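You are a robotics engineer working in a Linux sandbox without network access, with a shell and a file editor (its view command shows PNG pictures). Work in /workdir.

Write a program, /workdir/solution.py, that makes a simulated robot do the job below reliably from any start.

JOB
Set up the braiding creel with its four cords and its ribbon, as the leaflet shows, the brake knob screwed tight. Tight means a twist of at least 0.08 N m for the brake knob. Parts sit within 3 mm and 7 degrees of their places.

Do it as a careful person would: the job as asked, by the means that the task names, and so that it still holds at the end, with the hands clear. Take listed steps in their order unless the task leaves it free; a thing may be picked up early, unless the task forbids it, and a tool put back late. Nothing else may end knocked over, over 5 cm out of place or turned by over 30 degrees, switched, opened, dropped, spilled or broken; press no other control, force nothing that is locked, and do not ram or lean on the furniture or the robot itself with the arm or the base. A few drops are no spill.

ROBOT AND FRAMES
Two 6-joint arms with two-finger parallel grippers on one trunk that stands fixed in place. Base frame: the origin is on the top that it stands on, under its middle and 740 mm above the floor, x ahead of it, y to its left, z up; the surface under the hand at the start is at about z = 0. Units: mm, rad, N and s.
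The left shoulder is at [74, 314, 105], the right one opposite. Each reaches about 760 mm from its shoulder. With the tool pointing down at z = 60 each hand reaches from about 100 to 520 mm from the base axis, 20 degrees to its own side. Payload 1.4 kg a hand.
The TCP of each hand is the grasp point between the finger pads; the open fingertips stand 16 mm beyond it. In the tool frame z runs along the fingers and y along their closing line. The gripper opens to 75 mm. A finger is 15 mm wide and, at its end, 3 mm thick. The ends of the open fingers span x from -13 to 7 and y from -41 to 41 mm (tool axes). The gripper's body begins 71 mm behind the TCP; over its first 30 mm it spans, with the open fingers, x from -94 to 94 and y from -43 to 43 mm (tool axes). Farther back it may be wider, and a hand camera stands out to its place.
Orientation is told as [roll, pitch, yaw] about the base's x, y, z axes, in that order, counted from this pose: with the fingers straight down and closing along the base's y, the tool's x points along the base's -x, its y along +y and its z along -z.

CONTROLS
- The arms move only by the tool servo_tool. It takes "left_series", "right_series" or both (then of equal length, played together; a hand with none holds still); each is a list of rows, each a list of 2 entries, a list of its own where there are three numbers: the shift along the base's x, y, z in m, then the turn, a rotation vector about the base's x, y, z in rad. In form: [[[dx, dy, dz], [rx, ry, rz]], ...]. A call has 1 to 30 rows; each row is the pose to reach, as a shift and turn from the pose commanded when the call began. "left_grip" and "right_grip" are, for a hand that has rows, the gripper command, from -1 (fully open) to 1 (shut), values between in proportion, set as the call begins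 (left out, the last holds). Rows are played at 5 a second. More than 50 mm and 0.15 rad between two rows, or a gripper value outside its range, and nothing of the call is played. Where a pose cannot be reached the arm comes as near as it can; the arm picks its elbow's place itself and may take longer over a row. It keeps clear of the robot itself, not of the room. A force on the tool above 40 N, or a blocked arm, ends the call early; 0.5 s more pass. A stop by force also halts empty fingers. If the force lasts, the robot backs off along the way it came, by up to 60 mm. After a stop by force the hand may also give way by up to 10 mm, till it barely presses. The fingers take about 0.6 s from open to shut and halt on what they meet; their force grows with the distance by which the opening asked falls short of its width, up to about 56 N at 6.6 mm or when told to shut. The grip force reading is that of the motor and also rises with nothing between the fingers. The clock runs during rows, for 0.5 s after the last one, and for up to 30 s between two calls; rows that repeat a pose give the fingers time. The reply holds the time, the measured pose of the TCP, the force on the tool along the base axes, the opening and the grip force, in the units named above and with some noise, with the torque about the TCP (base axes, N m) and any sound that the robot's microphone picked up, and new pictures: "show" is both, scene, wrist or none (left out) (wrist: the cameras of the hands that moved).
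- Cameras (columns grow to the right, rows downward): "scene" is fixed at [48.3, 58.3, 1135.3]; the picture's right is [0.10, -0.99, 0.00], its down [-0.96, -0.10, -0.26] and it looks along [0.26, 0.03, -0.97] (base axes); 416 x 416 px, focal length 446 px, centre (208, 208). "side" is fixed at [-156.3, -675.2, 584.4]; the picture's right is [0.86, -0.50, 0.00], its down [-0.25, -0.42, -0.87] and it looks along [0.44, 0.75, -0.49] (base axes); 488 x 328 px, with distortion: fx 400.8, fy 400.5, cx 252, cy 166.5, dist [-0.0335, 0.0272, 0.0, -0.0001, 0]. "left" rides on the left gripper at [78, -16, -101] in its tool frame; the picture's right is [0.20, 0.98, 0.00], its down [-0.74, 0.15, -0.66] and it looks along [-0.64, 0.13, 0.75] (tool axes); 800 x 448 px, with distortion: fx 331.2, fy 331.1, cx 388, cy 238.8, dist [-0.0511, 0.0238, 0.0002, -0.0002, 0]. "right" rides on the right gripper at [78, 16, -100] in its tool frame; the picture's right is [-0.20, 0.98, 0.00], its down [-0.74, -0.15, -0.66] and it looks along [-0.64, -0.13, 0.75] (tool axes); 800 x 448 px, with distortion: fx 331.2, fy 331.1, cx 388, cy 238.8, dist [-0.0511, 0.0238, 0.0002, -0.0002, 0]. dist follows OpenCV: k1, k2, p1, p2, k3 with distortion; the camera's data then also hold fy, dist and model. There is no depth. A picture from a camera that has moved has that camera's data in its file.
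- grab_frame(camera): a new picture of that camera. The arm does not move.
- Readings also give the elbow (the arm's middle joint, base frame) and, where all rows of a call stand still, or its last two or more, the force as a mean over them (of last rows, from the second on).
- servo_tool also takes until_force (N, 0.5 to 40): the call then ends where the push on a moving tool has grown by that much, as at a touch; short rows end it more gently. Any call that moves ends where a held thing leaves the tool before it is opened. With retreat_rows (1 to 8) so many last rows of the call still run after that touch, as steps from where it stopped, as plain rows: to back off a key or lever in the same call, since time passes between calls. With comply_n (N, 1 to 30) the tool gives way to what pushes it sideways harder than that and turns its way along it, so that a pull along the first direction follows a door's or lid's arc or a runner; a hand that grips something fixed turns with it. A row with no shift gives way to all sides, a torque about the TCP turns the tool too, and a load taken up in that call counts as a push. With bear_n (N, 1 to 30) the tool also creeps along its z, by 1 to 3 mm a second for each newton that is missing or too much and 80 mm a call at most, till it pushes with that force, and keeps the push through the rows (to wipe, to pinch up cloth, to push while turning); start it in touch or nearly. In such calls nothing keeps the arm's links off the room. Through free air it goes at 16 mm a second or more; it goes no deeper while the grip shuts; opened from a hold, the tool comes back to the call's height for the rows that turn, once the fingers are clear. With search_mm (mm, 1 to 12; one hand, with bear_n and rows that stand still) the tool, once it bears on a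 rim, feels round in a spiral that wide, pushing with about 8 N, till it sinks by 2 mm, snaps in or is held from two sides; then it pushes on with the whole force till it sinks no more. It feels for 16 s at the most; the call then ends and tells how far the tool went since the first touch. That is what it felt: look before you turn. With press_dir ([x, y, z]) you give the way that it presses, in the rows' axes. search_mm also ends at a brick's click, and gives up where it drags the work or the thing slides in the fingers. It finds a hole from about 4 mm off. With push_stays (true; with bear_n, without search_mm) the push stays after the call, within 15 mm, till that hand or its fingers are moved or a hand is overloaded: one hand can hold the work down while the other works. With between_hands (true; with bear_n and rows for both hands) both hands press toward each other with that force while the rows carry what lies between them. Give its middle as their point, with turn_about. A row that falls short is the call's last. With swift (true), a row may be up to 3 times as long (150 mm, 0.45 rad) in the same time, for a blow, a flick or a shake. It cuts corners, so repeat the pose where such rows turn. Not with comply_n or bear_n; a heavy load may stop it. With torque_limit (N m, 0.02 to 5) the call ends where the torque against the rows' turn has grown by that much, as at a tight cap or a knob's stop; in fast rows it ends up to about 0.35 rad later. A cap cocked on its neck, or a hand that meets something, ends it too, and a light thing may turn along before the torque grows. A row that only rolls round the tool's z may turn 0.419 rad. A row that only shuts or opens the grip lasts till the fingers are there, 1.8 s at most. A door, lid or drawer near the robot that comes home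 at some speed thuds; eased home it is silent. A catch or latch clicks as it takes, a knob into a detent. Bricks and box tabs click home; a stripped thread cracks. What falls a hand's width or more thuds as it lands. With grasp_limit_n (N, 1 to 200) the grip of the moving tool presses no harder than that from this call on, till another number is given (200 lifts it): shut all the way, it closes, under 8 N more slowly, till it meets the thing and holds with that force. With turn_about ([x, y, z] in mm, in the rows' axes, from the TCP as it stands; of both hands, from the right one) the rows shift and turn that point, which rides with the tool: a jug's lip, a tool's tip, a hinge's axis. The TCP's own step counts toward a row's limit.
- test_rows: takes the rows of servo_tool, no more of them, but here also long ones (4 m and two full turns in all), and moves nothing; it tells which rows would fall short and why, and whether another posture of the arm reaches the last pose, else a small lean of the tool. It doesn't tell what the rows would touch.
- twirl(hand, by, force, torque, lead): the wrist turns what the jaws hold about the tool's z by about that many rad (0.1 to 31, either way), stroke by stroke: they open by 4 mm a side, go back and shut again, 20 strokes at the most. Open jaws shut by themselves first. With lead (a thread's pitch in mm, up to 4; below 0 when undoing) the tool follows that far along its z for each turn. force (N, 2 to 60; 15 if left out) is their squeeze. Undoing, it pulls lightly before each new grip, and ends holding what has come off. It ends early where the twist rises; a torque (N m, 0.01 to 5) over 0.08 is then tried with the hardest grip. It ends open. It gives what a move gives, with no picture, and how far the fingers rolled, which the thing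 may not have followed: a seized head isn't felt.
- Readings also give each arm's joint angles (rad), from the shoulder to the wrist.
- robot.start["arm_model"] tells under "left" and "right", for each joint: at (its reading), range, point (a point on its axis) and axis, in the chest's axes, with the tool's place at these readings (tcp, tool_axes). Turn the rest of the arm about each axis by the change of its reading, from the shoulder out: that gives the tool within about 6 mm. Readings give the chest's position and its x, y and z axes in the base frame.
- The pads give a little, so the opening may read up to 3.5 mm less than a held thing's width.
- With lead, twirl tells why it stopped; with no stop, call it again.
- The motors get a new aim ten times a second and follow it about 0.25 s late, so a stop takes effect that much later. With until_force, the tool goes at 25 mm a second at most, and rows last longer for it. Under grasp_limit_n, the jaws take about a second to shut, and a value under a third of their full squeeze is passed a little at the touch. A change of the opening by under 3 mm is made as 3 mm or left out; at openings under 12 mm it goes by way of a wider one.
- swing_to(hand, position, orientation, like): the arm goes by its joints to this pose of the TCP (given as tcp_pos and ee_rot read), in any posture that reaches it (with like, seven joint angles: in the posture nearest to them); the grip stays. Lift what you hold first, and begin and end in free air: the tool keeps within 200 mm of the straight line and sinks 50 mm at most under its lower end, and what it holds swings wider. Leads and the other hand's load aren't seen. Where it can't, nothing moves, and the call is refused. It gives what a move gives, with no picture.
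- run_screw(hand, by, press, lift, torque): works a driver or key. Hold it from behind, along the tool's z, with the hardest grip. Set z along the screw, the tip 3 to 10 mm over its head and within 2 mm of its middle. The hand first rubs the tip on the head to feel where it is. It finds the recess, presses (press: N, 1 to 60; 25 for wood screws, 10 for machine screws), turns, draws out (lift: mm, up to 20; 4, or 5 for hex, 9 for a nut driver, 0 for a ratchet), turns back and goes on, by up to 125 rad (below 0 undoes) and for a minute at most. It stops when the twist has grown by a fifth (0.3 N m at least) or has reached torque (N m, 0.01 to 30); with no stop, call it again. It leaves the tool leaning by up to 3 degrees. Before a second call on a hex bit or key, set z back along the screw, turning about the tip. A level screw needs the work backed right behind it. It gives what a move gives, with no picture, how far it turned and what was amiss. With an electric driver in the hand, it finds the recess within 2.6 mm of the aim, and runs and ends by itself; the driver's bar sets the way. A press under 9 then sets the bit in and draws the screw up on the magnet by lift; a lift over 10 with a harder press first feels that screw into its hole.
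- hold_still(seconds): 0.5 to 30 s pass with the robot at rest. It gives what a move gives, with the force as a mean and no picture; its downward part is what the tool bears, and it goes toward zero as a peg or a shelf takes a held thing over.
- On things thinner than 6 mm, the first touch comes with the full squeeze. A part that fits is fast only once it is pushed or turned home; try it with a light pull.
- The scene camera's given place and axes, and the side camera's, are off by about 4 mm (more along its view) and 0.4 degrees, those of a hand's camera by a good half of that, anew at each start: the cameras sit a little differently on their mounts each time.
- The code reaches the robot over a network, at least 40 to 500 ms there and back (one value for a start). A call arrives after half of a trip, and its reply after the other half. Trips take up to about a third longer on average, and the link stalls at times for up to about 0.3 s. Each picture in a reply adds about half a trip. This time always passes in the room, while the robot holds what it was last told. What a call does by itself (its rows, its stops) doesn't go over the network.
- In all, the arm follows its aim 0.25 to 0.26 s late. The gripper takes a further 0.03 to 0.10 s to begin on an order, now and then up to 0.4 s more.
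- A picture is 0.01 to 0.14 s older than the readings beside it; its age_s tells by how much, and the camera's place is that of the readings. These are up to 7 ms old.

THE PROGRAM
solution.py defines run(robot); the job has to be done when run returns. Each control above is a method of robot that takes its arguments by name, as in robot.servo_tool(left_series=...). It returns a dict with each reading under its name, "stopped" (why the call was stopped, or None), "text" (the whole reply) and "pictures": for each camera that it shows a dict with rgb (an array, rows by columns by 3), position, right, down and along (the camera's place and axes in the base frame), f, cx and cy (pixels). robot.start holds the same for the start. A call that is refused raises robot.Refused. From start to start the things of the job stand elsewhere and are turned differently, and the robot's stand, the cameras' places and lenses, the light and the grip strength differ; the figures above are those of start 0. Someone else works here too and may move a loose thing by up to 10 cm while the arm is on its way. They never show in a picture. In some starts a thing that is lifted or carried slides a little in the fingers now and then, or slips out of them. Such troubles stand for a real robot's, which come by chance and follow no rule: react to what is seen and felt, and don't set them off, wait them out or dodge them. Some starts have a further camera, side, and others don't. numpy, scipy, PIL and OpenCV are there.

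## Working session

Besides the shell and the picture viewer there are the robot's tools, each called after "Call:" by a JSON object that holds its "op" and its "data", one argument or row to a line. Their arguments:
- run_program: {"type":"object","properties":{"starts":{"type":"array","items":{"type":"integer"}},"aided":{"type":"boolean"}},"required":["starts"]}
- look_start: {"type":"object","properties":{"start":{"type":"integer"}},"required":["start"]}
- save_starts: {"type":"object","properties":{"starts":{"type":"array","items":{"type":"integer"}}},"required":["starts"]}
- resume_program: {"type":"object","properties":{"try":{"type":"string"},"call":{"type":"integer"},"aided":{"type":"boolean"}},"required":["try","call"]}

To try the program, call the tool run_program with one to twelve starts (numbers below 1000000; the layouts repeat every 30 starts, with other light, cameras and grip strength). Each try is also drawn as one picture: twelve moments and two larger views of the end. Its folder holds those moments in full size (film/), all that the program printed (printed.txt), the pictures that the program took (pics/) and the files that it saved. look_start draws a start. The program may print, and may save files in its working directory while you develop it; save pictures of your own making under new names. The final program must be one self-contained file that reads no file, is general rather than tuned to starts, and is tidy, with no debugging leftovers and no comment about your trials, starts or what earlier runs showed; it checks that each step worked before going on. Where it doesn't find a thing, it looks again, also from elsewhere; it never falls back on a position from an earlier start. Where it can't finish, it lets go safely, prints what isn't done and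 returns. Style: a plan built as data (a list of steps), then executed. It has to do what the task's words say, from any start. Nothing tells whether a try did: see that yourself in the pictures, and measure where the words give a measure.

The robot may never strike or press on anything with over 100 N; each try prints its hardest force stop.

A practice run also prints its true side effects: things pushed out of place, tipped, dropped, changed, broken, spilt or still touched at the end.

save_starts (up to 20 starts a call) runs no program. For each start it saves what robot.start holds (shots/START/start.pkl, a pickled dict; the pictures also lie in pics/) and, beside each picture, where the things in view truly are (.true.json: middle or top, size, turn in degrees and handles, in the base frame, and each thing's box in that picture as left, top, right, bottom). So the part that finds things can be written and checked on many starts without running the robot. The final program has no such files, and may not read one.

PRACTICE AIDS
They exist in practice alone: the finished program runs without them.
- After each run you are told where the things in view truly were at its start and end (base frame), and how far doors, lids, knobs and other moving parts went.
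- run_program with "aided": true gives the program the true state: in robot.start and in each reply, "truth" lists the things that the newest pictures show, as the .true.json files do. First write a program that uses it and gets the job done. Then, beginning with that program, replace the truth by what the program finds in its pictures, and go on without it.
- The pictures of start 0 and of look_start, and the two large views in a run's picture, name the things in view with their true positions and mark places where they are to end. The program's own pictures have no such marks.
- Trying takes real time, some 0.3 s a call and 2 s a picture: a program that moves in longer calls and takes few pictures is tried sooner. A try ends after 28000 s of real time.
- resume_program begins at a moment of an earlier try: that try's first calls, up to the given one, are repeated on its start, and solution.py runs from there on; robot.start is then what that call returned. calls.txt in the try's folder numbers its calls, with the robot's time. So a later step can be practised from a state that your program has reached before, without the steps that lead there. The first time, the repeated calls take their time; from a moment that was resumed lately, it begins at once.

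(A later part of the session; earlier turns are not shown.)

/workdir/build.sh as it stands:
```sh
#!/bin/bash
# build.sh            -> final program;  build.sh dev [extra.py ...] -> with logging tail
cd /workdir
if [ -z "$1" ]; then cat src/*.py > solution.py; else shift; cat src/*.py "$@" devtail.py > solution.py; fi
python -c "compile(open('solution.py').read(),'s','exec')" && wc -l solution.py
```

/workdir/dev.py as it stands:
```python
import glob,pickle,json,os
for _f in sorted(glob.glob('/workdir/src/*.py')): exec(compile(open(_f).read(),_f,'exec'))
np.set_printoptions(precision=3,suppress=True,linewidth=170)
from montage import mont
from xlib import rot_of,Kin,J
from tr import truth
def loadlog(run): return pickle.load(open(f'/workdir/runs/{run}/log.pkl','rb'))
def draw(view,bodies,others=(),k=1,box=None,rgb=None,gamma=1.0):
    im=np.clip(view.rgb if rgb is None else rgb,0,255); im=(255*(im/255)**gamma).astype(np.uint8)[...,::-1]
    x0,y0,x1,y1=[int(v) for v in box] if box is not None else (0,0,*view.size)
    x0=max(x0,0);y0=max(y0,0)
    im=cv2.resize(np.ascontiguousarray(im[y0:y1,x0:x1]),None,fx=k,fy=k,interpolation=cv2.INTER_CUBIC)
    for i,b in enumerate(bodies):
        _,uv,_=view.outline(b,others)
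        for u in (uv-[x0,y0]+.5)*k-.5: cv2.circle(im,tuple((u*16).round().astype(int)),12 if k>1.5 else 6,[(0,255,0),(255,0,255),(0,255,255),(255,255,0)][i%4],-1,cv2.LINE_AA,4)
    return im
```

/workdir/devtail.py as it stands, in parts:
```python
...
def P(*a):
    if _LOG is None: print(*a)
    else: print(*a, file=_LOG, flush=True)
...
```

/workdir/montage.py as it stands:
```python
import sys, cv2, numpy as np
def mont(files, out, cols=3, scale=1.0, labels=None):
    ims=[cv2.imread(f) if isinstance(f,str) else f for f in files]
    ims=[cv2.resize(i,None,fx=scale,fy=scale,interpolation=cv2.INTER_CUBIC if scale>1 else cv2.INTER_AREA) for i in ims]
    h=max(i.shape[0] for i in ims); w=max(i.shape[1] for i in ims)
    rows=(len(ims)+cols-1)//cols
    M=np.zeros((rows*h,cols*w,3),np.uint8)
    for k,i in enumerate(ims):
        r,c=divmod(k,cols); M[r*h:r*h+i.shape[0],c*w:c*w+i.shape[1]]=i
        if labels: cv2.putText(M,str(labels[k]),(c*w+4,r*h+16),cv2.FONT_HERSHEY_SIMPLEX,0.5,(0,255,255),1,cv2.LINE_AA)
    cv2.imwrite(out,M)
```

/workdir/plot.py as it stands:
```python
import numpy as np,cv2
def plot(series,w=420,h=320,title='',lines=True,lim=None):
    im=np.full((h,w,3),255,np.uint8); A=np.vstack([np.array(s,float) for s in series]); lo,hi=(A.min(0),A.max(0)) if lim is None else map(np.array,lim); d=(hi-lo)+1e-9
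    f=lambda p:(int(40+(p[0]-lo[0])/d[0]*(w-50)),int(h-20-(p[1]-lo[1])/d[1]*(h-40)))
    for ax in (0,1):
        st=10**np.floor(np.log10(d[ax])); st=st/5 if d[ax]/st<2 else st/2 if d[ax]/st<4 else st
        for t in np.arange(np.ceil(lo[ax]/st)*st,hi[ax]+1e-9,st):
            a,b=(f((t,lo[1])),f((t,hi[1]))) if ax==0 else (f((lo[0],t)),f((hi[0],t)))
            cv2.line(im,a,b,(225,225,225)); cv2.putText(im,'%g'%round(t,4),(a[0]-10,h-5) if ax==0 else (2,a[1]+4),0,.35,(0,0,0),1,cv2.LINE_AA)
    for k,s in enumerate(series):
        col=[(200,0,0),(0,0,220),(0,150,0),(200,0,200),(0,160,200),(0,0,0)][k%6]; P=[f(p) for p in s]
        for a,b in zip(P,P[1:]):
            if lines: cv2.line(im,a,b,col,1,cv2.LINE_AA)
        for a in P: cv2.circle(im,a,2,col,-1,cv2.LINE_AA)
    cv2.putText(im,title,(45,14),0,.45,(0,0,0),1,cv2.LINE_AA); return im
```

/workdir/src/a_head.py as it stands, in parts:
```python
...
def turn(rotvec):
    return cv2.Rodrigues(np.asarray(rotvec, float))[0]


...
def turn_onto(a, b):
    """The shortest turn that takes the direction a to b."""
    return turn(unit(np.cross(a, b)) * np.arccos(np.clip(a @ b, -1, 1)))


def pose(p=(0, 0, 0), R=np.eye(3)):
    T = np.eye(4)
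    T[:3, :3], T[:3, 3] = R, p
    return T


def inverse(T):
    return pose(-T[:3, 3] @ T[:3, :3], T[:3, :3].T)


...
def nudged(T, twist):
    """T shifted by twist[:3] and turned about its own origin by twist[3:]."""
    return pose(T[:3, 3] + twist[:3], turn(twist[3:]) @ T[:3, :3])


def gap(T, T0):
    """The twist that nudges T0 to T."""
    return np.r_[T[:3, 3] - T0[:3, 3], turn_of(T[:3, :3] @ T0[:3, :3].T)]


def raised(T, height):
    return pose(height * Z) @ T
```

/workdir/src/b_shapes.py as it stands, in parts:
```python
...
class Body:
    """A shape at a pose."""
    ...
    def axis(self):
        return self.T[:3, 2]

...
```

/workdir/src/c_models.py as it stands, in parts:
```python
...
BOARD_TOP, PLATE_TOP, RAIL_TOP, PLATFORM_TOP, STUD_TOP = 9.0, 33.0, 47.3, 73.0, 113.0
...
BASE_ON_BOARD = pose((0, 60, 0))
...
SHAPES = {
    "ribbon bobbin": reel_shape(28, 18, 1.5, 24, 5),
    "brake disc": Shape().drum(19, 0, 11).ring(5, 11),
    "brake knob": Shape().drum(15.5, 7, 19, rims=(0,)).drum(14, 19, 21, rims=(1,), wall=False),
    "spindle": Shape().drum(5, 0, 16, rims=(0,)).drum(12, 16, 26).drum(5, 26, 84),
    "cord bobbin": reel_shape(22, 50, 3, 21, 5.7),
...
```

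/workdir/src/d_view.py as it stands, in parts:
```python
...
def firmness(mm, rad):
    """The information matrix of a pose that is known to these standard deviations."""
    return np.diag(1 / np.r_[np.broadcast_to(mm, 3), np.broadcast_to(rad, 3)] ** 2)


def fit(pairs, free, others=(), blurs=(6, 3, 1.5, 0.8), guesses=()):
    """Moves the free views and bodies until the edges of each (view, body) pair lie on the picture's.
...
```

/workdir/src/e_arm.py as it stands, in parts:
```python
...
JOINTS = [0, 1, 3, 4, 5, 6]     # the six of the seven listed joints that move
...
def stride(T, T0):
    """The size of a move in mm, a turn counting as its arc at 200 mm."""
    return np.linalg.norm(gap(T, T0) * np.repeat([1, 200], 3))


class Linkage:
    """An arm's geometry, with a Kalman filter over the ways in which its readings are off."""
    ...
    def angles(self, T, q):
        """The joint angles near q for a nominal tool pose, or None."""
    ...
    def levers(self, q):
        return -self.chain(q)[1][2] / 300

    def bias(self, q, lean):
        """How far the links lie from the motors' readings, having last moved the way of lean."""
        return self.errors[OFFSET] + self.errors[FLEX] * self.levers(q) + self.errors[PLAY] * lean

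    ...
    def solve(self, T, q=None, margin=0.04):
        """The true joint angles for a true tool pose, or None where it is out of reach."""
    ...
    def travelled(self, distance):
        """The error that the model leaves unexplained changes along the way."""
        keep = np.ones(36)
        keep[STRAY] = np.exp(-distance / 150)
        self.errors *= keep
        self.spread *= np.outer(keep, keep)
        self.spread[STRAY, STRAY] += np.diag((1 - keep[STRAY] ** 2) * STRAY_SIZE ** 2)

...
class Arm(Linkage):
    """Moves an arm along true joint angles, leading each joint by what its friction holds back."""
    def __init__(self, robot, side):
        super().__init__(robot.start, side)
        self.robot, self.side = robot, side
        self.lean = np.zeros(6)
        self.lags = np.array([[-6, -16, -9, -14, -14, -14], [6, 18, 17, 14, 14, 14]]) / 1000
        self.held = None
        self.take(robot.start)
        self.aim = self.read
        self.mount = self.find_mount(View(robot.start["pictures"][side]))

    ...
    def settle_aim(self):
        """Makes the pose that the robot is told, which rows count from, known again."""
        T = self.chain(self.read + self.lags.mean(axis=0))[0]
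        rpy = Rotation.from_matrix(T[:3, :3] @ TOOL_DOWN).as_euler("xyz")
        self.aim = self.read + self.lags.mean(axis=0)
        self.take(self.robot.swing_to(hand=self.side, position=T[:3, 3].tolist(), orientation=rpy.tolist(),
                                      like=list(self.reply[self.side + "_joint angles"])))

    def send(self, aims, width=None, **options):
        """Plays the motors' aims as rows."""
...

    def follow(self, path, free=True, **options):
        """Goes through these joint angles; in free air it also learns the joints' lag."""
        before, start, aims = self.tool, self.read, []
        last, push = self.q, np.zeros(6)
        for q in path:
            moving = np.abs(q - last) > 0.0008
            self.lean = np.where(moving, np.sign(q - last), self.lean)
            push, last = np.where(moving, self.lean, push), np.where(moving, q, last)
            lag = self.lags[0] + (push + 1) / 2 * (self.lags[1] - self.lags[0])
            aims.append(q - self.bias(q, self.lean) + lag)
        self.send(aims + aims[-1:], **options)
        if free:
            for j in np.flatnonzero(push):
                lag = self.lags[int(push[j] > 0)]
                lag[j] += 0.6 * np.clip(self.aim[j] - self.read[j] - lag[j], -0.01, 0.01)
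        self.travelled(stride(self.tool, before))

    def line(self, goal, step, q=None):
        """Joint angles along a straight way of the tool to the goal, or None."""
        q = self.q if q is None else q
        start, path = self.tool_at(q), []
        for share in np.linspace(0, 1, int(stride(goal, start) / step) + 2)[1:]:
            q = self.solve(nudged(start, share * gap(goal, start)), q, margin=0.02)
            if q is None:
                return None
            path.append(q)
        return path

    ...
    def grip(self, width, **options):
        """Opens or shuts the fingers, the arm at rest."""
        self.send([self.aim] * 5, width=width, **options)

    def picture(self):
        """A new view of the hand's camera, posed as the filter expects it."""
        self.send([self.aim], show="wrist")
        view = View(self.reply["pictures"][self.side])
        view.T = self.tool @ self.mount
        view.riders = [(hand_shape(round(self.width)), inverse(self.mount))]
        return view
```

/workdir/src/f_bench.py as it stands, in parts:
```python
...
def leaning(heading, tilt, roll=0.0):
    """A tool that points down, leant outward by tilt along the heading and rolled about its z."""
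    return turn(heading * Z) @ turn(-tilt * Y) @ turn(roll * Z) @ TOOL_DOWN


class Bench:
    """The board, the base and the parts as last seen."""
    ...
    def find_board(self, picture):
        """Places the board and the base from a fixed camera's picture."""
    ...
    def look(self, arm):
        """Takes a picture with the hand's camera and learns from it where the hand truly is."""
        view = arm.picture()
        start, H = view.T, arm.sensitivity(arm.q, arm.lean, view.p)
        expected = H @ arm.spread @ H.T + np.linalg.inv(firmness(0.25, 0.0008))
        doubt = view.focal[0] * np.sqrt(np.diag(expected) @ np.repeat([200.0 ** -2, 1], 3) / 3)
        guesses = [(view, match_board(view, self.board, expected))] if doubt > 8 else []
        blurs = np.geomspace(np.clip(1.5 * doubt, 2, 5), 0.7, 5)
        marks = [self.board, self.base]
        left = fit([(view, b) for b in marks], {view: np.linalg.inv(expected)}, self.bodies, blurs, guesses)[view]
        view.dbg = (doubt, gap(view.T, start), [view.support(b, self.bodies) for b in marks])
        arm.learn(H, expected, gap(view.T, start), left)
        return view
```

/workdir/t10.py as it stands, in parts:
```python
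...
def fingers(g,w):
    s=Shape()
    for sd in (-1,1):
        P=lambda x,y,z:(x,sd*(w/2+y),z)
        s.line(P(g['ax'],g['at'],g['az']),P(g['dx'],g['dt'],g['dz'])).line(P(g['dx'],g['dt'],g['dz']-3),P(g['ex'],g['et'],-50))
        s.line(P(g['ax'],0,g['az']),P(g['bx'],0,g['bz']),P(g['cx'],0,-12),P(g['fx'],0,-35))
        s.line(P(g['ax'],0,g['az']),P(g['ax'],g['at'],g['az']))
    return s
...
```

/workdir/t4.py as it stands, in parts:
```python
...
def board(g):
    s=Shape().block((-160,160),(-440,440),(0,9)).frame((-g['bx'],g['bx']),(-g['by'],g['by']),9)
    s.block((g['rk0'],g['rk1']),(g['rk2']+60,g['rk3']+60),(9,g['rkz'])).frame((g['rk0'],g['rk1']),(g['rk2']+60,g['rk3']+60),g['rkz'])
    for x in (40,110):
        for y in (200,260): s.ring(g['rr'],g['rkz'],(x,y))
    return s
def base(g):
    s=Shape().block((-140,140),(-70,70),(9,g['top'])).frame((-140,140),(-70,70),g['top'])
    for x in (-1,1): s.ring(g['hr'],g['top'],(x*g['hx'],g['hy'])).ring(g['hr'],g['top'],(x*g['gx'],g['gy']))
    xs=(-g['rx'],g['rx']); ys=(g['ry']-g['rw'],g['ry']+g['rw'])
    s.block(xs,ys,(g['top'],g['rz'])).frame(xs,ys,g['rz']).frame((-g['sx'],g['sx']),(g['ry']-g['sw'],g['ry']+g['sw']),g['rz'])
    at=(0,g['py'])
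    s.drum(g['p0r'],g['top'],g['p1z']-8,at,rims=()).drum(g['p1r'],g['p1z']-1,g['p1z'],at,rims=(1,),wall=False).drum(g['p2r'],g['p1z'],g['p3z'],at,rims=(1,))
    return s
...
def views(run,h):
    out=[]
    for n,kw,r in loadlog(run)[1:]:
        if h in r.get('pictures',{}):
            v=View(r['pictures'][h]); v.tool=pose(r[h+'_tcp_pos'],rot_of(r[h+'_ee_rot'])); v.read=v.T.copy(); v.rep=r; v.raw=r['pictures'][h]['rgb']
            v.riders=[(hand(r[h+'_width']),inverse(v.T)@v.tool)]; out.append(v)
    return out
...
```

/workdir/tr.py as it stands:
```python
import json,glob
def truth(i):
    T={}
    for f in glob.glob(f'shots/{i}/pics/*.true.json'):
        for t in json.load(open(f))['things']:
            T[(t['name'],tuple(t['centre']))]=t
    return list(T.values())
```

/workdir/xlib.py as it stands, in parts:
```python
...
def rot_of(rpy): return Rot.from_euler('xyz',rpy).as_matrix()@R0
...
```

```bash
cd /workdir; python - <<'E'
from dev import *
out=pickle.load(open(sorted(glob.glob('runs/*'))[-1]+'/stair.pkl','rb')); c=out['tiny'][0][0]
for k,rec in out.items():
    if k=='x': continue
    print(k)
    for a,r,q,p in rec: print('  ',((r-c)*1e3).round(1),((q-c)*1e3).round(0).astype(int),p)
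E
```

```text
tiny
   [ -8.3 -11.9  18.1 -15.1   8.1   4. ] [ -8 -12  16 -14   7   5] [419.2 150.7 165.3]
   [ -7.6 -11.3  17.1 -13.8   8.3   4.7] [ -8 -12  16 -14   7   5] [419.  150.5 165.3]
   [ -7.3 -11.3  12.7  -9.3   8.4   5. ] [ -8 -12  13  -9   7   5] [418.7 150.5 166.4]
   [ -7.2 -10.6  11.3  -8.7   8.4   5.1] [ -8 -12  11  -9   7   5] [418.8 150.4 166.5]
   [ -6.7 -11.3  12.   -9.6   8.5   5.6] [ -8 -12  11  -9   7   5] [418.8 150.2 166.6]
   [ -6.4 -11.1  11.7  -9.5   8.6   5.8] [ -7 -12  11  -9   7   5] [418.8 150.1 166.6]
   [ -6.2 -10.9  10.9  -9.    8.7   6. ] [ -7 -10  11  -9   7   5] [418.8 150.  166.7]
   [ -5.7 -10.5  10.4  -8.9   8.8   6.5] [ -7 -10   9  -9   7   5] [418.8 149.8 166.7]
   [ -5.5 -10.3  10.2  -8.8   8.3   4.8] [ -7 -10   9  -9   7   5] [418.8 149.7 166.7]
   [ -5.3 -10.    9.4  -8.3   8.4   5. ] [ -7 -10   9  -9   7   5] [418.8 149.6 166.8]
   [-5.1 -9.8  8.9 -7.1  8.4  5.2] [ -7 -10   9  -7   7   5] [418.6 149.6 166.8]
   [ -5.1 -10.8  10.   -8.2   8.4   5.2] [ -7 -10   8  -7   7   5] [418.6 149.6 166.9]
   [ -4.9 -10.1   8.6  -7.5   8.5   5.3] [ -7 -10   8  -7   7   5] [418.7 149.5 167. ]
   [-4.7 -9.9  8.3 -7.4  8.5  5.6] [ -7 -10   8  -7   7   5] [418.7 149.4 167. ]
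j6
   [-4.7 -9.8  7.8 -7.   8.5  5.6] [ -7 -10   8  -7   7   4] [418.7 149.4 167.1]
   [-4.4 -9.6  7.5 -6.9  8.6  5.8] [ -5 -10   8  -7   7   5] [418.7 149.3 167.1]
   [-5.  -9.5  7.4 -6.9  8.4  5.2] [ -5 -10   8  -7   7   5] [418.8 149.5 167.1]
   [-4.5 -9.2  6.9 -6.7  8.6  5.7] [ -5 -10   8  -7   9   5] [418.8 149.3 167.1]
   [-4.5 -9.2  6.9 -6.7  8.6  5.7] [ -5 -10   6  -7   9   5] [418.8 149.3 167.1]
   [ -5.  -10.4   8.3  -7.9   7.   13.9] [ -5 -10   6  -7   7  14] [418.6 148.9 167.2]
   [ -4.8 -10.2   8.1  -7.9   7.   14.1] [ -5 -10   6  -7   7  14] [418.6 148.8 167.2]
   [-4.6 -9.5  6.7 -7.2  7.1 14.3] [-5 -8  6 -7  7 14] [418.7 148.7 167.3]
   [-4.2 -9.   6.2 -5.3  7.2 21.4] [-5 -8  6 -6  7 21] [418.2 148.4 167.2]
   [-4.3 -8.4  5.  -4.6  7.1 21.3] [-5 -8  4 -6  7 21] [418.3 148.4 167.3]
   [-4.2 -8.4  5.2 -2.9  6.7 30.1] [-5 -8  4 -4  7 30] [417.7 148.1 167.2]
   [ -3.5 -10.6   7.7  -5.3   8.9  37.4] [-5 -8  4 -4  7 37] [417.6 147.9 167.4]
   [ -3.9 -10.4   7.8  -5.7   6.8  37.1] [-3 -8  4 -4  7 37] [417.6 147.7 167.3]
   [-4.8 -8.8  5.2 -3.7  4.4 42.9] [-5 -8  4 -4  5 42] [417.6 147.4 167.4]
j3
   [-3.6 -8.3  5.1 -3.8  5.7  9.5] [-3 -8  4 -4  5 11] [418.1 148.5 167.2]
   [-3.6 -9.5  6.8 -5.3  5.4  8.5] [-3 -8  4 -4  5  9] [418.1 148.5 167.2]
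   [-3.3 -9.7  7.2 -5.4  5.5  8.8] [-3 -8  4 -4  5  9] [418.  148.4 167.2]
   [ -2.9 -10.    8.1  -6.    5.6   9.2] [-3 -8  6 -4  5  9] [417.9 148.3 167.1]
   [-2.8 -8.3  5.8 -3.5  5.6  9.3] [-3 -8  6 -4  5  9] [417.8 148.3 167. ]
   [-3.1 -9.1 12.9 -4.8  5.6  9. ] [-3 -8 11 -4  5  9] [416.9 148.8 165.4]
   [-3.  -7.5 11.3 -2.8  5.6  9.1] [-3 -8 11 -4  5  9] [416.8 148.8 165.2]
   [-3.  -7.5 11.3 -2.8  5.6  9.1] [-3 -8 11 -4  5  9] [416.8 148.8 165.2]
   [-1.7 -6.8 16.4 -2.5  5.5  8.4] [-3 -8 18 -4  5  9] [415.7 148.7 163.6]
   [-1.6 -7.5 18.9 -3.3  5.5  8.5] [-1 -8 20 -4  5  9] [415.4 148.8 163.2]
   [-1.5 -8.1 20.1 -3.9  5.5  8.6] [-1 -8 20 -4  5  9] [415.3 148.8 163.1]
   [-2.  -8.3 23.7 -3.4  5.4  8.1] [-1 -8 22 -2  5  9] [414.6 149.3 162.2]
   [-1.9 -8.8 24.8 -4.   5.4  8.2] [-1 -8 22 -4  5  9] [414.5 149.3 162.1]
   [-0.9 -7.3 27.6 -3.2  5.7  9.2] [-1 -8 29 -4  5  9] [413.8 149.2 160.8]
   [-1.3 -7.8 31.2 -2.4  5.6  8.8] [-1 -8 30 -2  5  9] [413.  149.7 160. ]
   [-0.9 -7.  30.5 -1.4  5.7  9.1] [-1 -8 32 -2  5  9] [412.9 149.6 159.9]
   [-1.6 -8.4 38.2 -3.8  5.6  8.5] [-1 -8 35 -4  5  9] [412.1 150.2 158.4]
   [-1.  -8.7 40.2 -4.4  5.7  9. ] [-1 -6 37 -2  5  9] [411.8 150.1 158. ]
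   [-1.3 -9.  41.  -5.   5.7  8.8] [-1 -6 37 -2  5  9] [411.8 150.2 157.9]
   [-0.6 -7.6 40.5 -3.9  5.4  7.5] [-1 -6 39 -2  5  9] [411.6 150.  157.5]
fast
   [ -8.2 -16.  -11.6 -12.9 -12.6  -9.1] [ -8 -15 -13 -11 -14  -9] [422.3 146.3 174.9]
   [ -3.4 -13.  -13.9  -8.6  -7.2  -8.4] [ -3 -12 -17  -7  -7  -7] [421.5 145.5 174.3]
   [ -6.7 -19.6  -4.  -16.9 -11.5  -5.7] [ -7 -18  -6 -16 -12  -5] [421.5 146.  174.3]
   [ -7.8 -14.  -14.9  -7.6 -14.1  -7.8] [ -8 -13 -17  -6 -14  -7] [421.6 146.1 174.9]
   [ -5.1 -17.4  -6.1 -15.  -12.2  -8.1] [ -5 -17  -8 -14 -12  -9] [421.3 145.4 174. ]
   [  0.  -11.8 -15.   -8.   -4.9  -1.3] [  0 -13 -13  -9  -5  -2] [421.1 144.3 174.1]
   [ -2.7 -15.6 -12.6  -8.4 -12.8  -3.9] [ -3 -15 -13  -7 -12  -5] [420.5 144.4 174.9]
   [ -2.9 -17.4 -12.3 -11.9  -9.9  -6.9] [ -3 -18 -12 -13 -11  -7] [421.4 144.8 175.6]
slow
   [ -5.1 -14.4 -19.   -8.2  -9.6  -6.2] [ -5 -15 -19  -9 -11  -7] [422.2 145.4 176.2]
   [ -7.8 -15.1 -14.3 -12.1 -14.5  -8.7] [ -8 -15 -13 -13 -14  -9] [422.4 145.7 175.3]
   [ -5.2 -16.4 -11.8 -12.4 -13.4  -5.3] [ -5 -15 -13 -13 -14  -5] [421.6 145.  175.1]
   [ -7.2  -9.2 -19.   -6.3 -13.5  -6.3] [ -7 -12 -17  -7 -14  -7] [422.2 145.6 174.2]
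   [ -4.3 -17.  -12.9 -11.8 -10.8  -3.5] [ -5 -18 -12 -13 -12  -5] [421.6 145.  175.6]
   [ -8.6 -11.2 -18.6  -4.5 -15.2 -11.4] [ -8 -12 -17  -7 -14 -10] [421.8 146.3 174.8]
   [ -3.2 -15.8 -13.8 -12.1  -8.7  -6.3] [ -3 -17 -12 -13  -9  -7] [421.9 144.9 175.4]
   [ -0.9 -17.3  -5.3 -14.   -6.9  -4.1] [ -1 -15  -8 -13  -7  -3] [420.6 144.7 173.7]
dither
   [ 0.7  3.4  1.5 -1.8 -0.4  2. ] [0 4 1 0 0 2] [418.  146.  163.8]
   [ 1.7  6.9 -6.2  6.5 -0.3  2. ] [ 2  6 -6  7  0  2] [417.5 145.8 164.4]
   [ 0.9 11.8 -5.4  9.8  0.6  1.2] [ 0 11 -5  8  0  2] [417.1 146.5 162.3]
   [ 1.4 10.4 -7.8  7.6  1.1 -0.2] [ 2  9 -8  8  2  0] [417.9 146.1 163.5]
   [-0.8 10.4 -5.5  3.3 -1.2  2.5] [-1  9 -6  3 -2  2] [418.6 146.2 163. ]
   [ 0.1  6.2 -2.3  2.3 -3.5  1.4] [ 0  8 -5  5 -4  2] [417.8 145.8 163.7]
   [ 2.6  8.2  2.3 -0.3 -0.3  2. ] [2 8 2 0 0 2] [417.5 145.4 161.8]
   [ 0.6  3.1  6.5 -3.5  0.1 -0. ] [0 4 4 0 0 2] [417.6 146.4 162.6]
```

```bash
cd /workdir; cat > t12.py <<'E'
from dev import *
from plot import plot
# lag vs lever from logs, using the commanded pose integrated from the rows
def lagdata(run,side):
    L=loadlog(run); k=Linkage(L[0][2],side); Tc=None; out=[]; qprev=None
    for n,kw,r in L:
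        if not isinstance(r,dict) or side+'_tcp_pos' not in r: continue
        rough=np.array(r[side+'_joint angles'])[JOINTS]; q=k.angles(pose(r[side+'_tcp_pos'],rot_of(r[side+'_ee_rot'])),rough)
        if n=='swing_to' and kw['hand']==side: Tc=pose(kw['position'],rot_of(kw['orientation']))
        elif n=='servo_tool' and side+'_series' in kw and Tc is not None:
            rows=kw[side+'_series']; Ts=[nudged(Tc,np.r_[np.array(a)*1e3,b]) for a,b in rows]; Tc=Ts[-1]
            qc=k.angles(Tc,q); qs=[k.angles(T,q) for T in Ts[-4:]]
            d=q-qprev; last=qs[-1]-qs[0] if len(rows)>3 else d
            ok=(np.abs(d)>.012)&(np.sign(last)==np.sign(d))&(np.abs(last)>.004)
            if ok.any(): out.append((q,np.sign(d)*ok,qc-q,k.levers(q)))
        qprev=q
    return out
if __name__=='__main__':
  ims=[]
  for run,side in (('010_start12','left'),('010_start12','right'),('007_start0','left'),('007_start11','left')):
    D=lagdata(run,side)
    for j in (1,2,3):
        S=[[(abs(l[j]),g[j]*1e3) for q,d,g,l in D if d[j]==s] or [(0,0)] for s in (-1,1)]
        ims.append(plot(S,title=f'{run} {side} j{j+1}',lines=False,h=260))
    print(run,side,[ [np.round(np.mean([g[j]*1e3 for q,d,g,l in D if d[j]==s]),1) for s in (-1,1)] for j in range(6)])
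  mont(ims,'v/a.png',3)
E
python t12.py 2>&1 | sed 's/np.float64//g'
```

```text
numpy/_core/fromnumeric.py:3860: RuntimeWarning: Mean of empty slice.
  return _methods._mean(a, axis=axis, dtype=dtype,
numpy/_core/_methods.py:144: RuntimeWarning: invalid value encountered in scalar divide
  ret = ret.dtype.type(ret / rcount)
010_start12 left [[(-5.8), (5.8)], [(-13.3), (7.5)], [(-17.7), (11.0)], [(-12.8), (14.9)], [(nan), (5.1)], [(-6.8), (10.0)]]
010_start12 right [[(-5.8), (3.4)], [(-14.9), (16.4)], [(-20.5), (13.4)], [(-11.4), (16.0)], [(-10.6), (8.4)], [(-10.7), (11.4)]]
007_start0 left [[(-2.9), (2.9)], [(-17.0), (16.6)], [(-17.2), (10.8)], [(-13.3), (12.6)], [(-13.1), (9.9)], [(-11.8), (10.1)]]
007_start11 left [[(-3.9), (3.9)], [(-17.3), (15.3)], [(-17.6), (13.9)], [(-15.4), (13.2)], [(-11.3), (11.2)], [(-14.5), (14.3)]]
```

View /workdir/v/a.png

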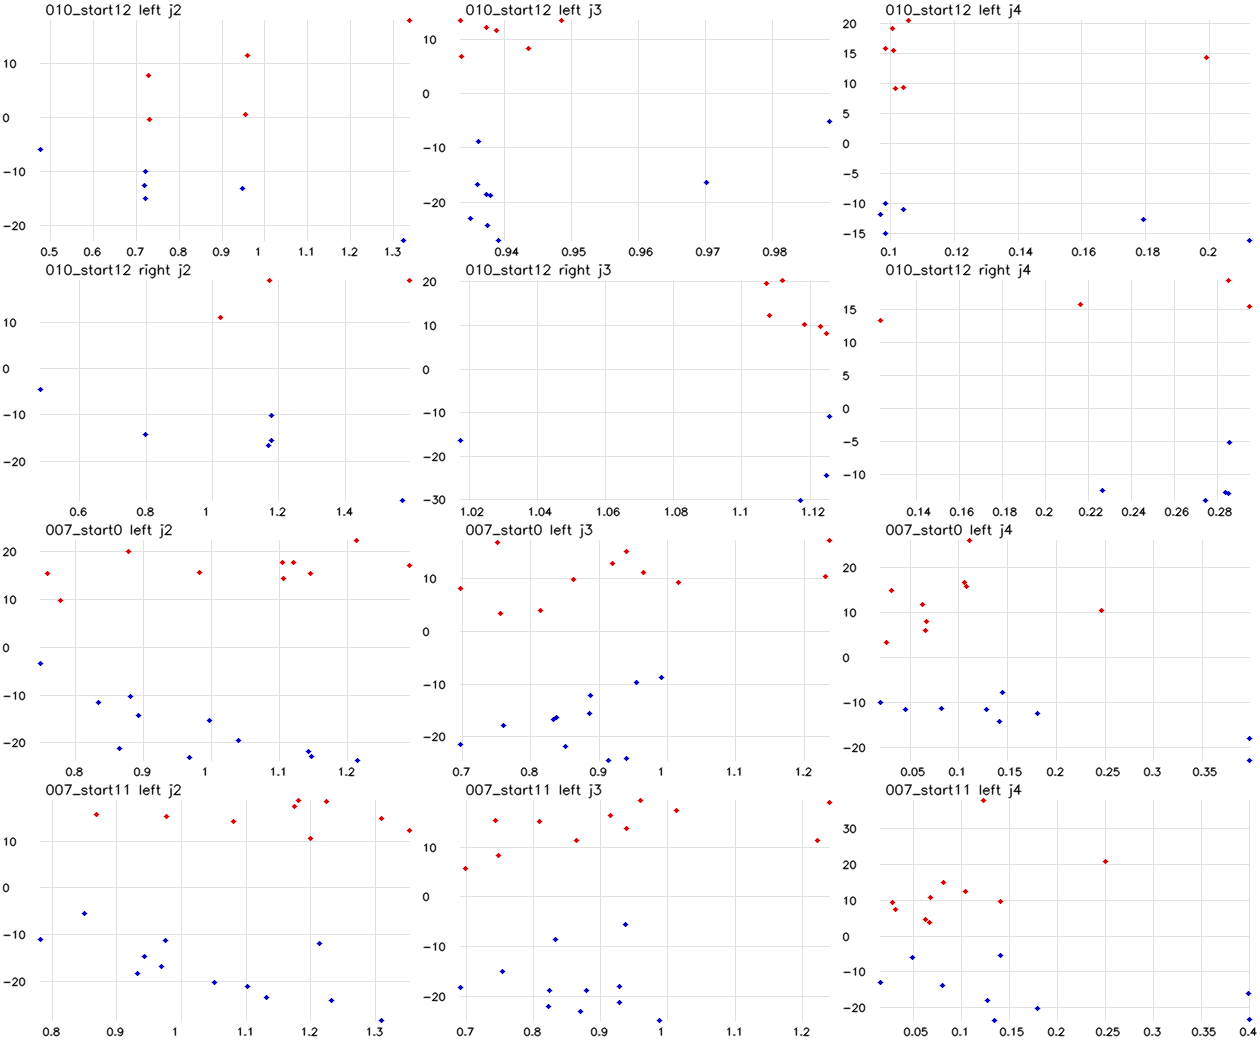

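```bash
cd /workdir; python - <<'E'
s=open('src/e_arm.py').read()
s=s.replace("np.array([[-6, -16, -9, -14, -14, -14], [6, 18, 17, 14, 14, 14]]) / 1000","np.array([[-5, -17, -18, -13, -11, -11], [5, 14, 12, 13, 11, 11]]) / 1000")
a=s.index('    def follow('); b=s.index('    def line(')
s=s[:a]+'''    def follow(self, path, free=True, **options):
        """Goes through these joint angles; in free air it also learns the joints' lag."""
        before, aims = self.tool, []
        last, push, run = self.q, np.zeros(6), np.zeros(6)
        for q in path:
            step = np.where(np.abs(q - last) > 0.001, q - last, 0)
            run = np.where(run * step < 0, 0, run) + step
            push, last = np.sign(run), last + step
            self.lean = np.where(push, push, self.lean)
            load = np.ones(6)
            load[1] = abs(self.levers(q)[1])
            lag = load * (self.lags[0] + (push + 1) / 2 * (self.lags[1] - self.lags[0]))
            aims.append(q - self.bias(q, self.lean) + lag)
        self.send(aims + aims[-1:], **options)
        for j in np.flatnonzero(free * np.abs(run) > 0.015):
            lag = self.lags[int(push[j] > 0)]
            lag[j] += 0.15 * np.clip((self.aim[j] - self.read[j]) / load[j] - lag[j], -0.01, 0.01)
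        self.travelled(stride(self.tool, before))

'''+s[b:]
open('src/e_arm.py','w').write(s)
s=open('src/f_bench.py').read()
s=s.replace('''        view = arm.picture()
''','''        view = arm.picture()
        if arm.held:
            arm.held.T = arm.tool @ arm.grasp
''')
s+='''
    def locate(self, part, views, firm, blurs=(6, 4, 2.5, 1.5, 1, 0.7)):
        fit([(view, part) for view in views], {part: firm}, self.bodies, blurs)
        return views[-1].support(part, self.bodies)

    def inspect(self, arm, view):
        """Finds how the held part lies in the fingers."""
        tool = view.T @ inverse(arm.mount)
        arm.held.T = tool @ arm.grasp
        across = np.kron(np.eye(2), tool[:3, :3])
        support = self.locate(arm.held, [view], across @ firmness((2, 1, 1), (0.02, 0.04, 0.02)) @ across.T)
        arm.grasp = inverse(tool) @ arm.held.T
        return support
'''
open('src/f_bench.py','w').write(s)
E
cat > xc.py <<'E'

KIND={'creel spindle':'spindle','guide comb':'comb'}
K3=np.repeat([1,1e3],3)
class Exp:
    def __init__(s,robot):
        s.robot=robot; s.b=Bench(robot); s.b.find_board(robot.start['pictures']['scene']); s.arms={}
        T=robot.start['truth']; t=[t for t in T if t['name']=='creel base'][0]
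        s.b.base.T=pose([*t['centre'][:2],0]); s.b.board.T=s.b.base.T@inverse(BASE_ON_BOARD)
        for t in T:
            k=KIND.get(t['name'],t['name'])
            if k in SHAPES:
                p=Body(SHAPES[k],pose([*t['centre'][:2],t['foot_top_z'][0]],turn(np.radians(t['yaw'])*Z))); p.kind=k; s.b.parts.append(p)
    def part(s,kind,xy): return min([p for p in s.b.parts if p.kind==kind],key=lambda p:np.linalg.norm(p.p[:2]-xy))
    def at(s,arm,p,tilt,roll=0):
        p=np.array(p,float); return pose(p,leaning(np.arctan2(*(p[:2]-arm.pivots[0,:2])[::-1]),tilt,roll))
    def look(s,arm,t=''):
        v=s.b.look(arm); d=v.dbg; P(arm.side,t,'#%d doubt %.1f'%(len(s.robot.log)-1,d[0]),(d[1]*K3).round(1),np.round(d[2],2).tolist())
        if arm.held:
            g=arm.grasp; sup=s.b.inspect(arm,v); P('      held',np.round(sup,2),(gap(arm.grasp,g)*K3).round(1),'at',(arm.held.p-s.b.base.p).round(1),'axis',arm.held.axis.round(3))
        return v
    def state(s,arm,t,T=None):
        r=arm.reply; h=arm.side
        P('   ',t,'#%d'%(len(s.robot.log)-1),'miss',None if T is None else (gap(arm.tool,T)*K3).round(1),'F',r[h+'_contact_force'],'M',r[h+'_moment'],'w',r[h+'_width'],r[h+'_finger_force'],
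          '' if not arm.held else ((arm.tool@arm.grasp)[:3,3]-s.b.base.p).round(1))
    def go(s,arm,T,t='',**k):
        arm.go(T,**k); s.state(arm,t,T)
    def wake(s,side):
        arm=s.arms[side]=Arm(s.robot,side)
        arm.go(s.at(arm,arm.tool[:3,3]+50*Z,.35),free=False); arm.settle_aim()
        for p,t in ([((300,250,230),.45),((300,120,230),.45)] if side=='left' else [((300,-200,230),.45),((280,-60,220),.45)]):
            s.go(arm,s.at(arm,p,t),'view'); s.look(arm,'view')
        return arm
    def over(s,arm,T,z=190):
        t=arm.tool; up=lambda T:s.at(arm,[*T[:2,3],z],.5)
        s.go(arm,raised(T,max(0,t[2,3]-T[2,3])) if arm.solve(raised(T,max(0,t[2,3]-T[2,3]))) is not None else up(T),'over'); s.go(arm,T,'down')
    def pick(s,arm,part,z,tilt,width,force=25,roll=0,hover=45,lift=40,R=None):
        G=lambda:s.at(arm,part.p+z*Z,tilt,roll) if R is None else pose(part.p+z*Z,R)
        s.over(arm,raised(G(),hover)); arm.grip(width)
        for h in (hover,0):
            if h!=hover: s.go(arm,raised(G(),h),'lower',step=10)
            v=s.look(arm,'pick'); p=part.T; sup=s.b.locate(part,[v],firmness((5,5,.2),.002)); P('      part',np.round(sup,2),(gap(part.T,p)*K3).round(1))
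        s.go(arm,G(),'fine')
        arm.grip(0,grasp_limit_n=force); s.state(arm,'shut',G())
        arm.held=part; arm.grasp=inverse(arm.tool)@part.T; arm.grasp[1,3]-=(arm.grasp@[0,0,z,1])[1]
        s.look(arm,'gripped')
        s.go(arm,raised(arm.tool,lift),'lift',step=10)
    def tool_for(s,arm,p,R0):
        "tool pose that puts the held part upright at p, nearest to orientation R0"
        R=turn_onto(R0@arm.grasp[:3,2],Z)@R0
        return pose(p-R@arm.grasp[:3,3],R)
    def truth(s,name,xy):
        return min([(np.linalg.norm(np.array(t['centre'][:2])-xy),t['centre'],t['foot_top_z'],t['tilt'],t['yaw']) for t in s.robot.truth if KIND.get(t['name'],t['name'])==name] or [None])
E
cat > e3.py <<'E'

def main(robot):
    x=Exp(robot); arm=x.wake('left'); b=x.b.base.p
    part=x.part('spindle',(313,64)); x.pick(arm,part,70,.3,40,lift=60)
    hole=b+[-66,40,PLATE_TOP]; R0=x.at(arm,hole,.3)[:3,:3]
    x.go(arm,x.tool_for(arm,np.r_[(hole+[-60,-70,0])[:2],70],R0)); x.go(arm,x.tool_for(arm,hole+30*Z,R0),'above'); x.look(arm)
    for off in ([0,0],[1.5,0],[0,1.5],[-2.5,0],[0,-2.5],[3.5,0]):
        P('=== offset',off); o=np.r_[off,0]
        x.go(arm,x.tool_for(arm,hole+o+10*Z,R0),'near',step=5); x.look(arm)
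        x.go(arm,x.tool_for(arm,hole+o+3*Z,R0),'near',step=3); x.look(arm); P('truth',x.truth('spindle',hole[:2]))
        for d in (-4,-10,-17):
            x.go(arm,x.tool_for(arm,hole+o+d*Z,R0),'in %d'%d,step=3,free=False)
            if (arm.tool@arm.grasp)[2,3]>PLATE_TOP+d+4.5: break
        x.look(arm); P('truth',x.truth('spindle',hole[:2]))
        x.go(arm,x.tool_for(arm,hole+o+25*Z,R0),'out',step=5,free=False); x.look(arm)
E
./build.sh dev xc.py e3.py
```

```text
840 solution.py
```

Call:
{"op": "run_program", "data": {
  "starts": [12],
  "aided": true
}}

```text
start 12: the program ran to its end; ended at 121 s after 75 calls; force stops 0; side effects: cr spindle is still touched; picture: runs/013_start12/film.png
truly, at the start (base frame, mm): creel base middle [340.0, 160.0, 61.0], turned 0.0 degrees; creel spindle middle [496.0, 407.0, 51.0], turned -20.0 degrees; cord bobbin middle [417.0, 502.0, 34.0], turned -98.0 degrees; creel spindle middle [313.0, 64.0, 51.0], turned 83.0 degrees; cord bobbin middle [243.0, 463.0, 34.0], turned -55.0 degrees; creel spindle middle [478.0, 520.0, 51.0], turned 20.0 degrees; cord bobbin middle [321.0, 418.0, 34.0], turned 8.0 degrees; creel spindle middle [483.0, 295.0, 51.0], turned -27.0 degrees; cord bobbin middle [265.0, 302.0, 34.0], turned -93.0 degrees; ribbon bobbin middle [344.0, -177.0, 18.0], turned -126.0 degrees; brake disc middle [242.0, -256.0, 15.0], turned -71.0 degrees; guide comb middle [410.0, -175.0, 36.0], turned -90.0 degrees; brake knob middle [322.0, -252.0, 20.0], turned -89.0 degrees; napkin middle [275.0, 663.0, 19.0], its own corners [[280.0, 776.0, 1.0], [317.0, 684.0, 1.0], [235.0, 569.0, 1.0], [190.0, 722.0, 1.0]], 33% lying open; blue work board middle [340.0, 100.0, 13.0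], turned -90.0 degrees
truly, at the end (base frame, mm): creel base middle [340.0, 160.0, 61.0], turned 0.0 degrees; creel spindle middle [496.0, 407.0, 51.0], turned -20.0 degrees; cord bobbin middle [417.0, 502.0, 34.0], turned -98.0 degrees; creel spindle middle [274.0, 201.0, 102.0], turned 103.0 degrees; cord bobbin middle [243.0, 463.0, 34.0], turned -55.0 degrees; creel spindle middle [478.0, 520.0, 51.0], turned 19.0 degrees; cord bobbin middle [321.0, 418.0, 34.0], turned 8.0 degrees; creel spindle middle [483.0, 295.0, 51.0], turned -27.0 degrees; cord bobbin middle [265.0, 302.0, 34.0], turned -93.0 degrees; ribbon bobbin middle [344.0, -177.0, 18.0], turned -127.0 degrees; brake disc middle [242.0, -256.0, 15.0], turned -72.0 degrees; guide comb middle [410.0, -175.0, 36.0], turned -90.0 degrees; brake knob middle [322.0, -252.0, 20.0], turned -90.0 degrees; blue work board middle [340.0, 100.0, 13.0], turned -90.0 degrees; leaflet middle [617.0, 106.0, 133.0], turned -91.0 degrees; purple work board middle [500.0, 165.0, -182.0], turned -90.0 degrees
```

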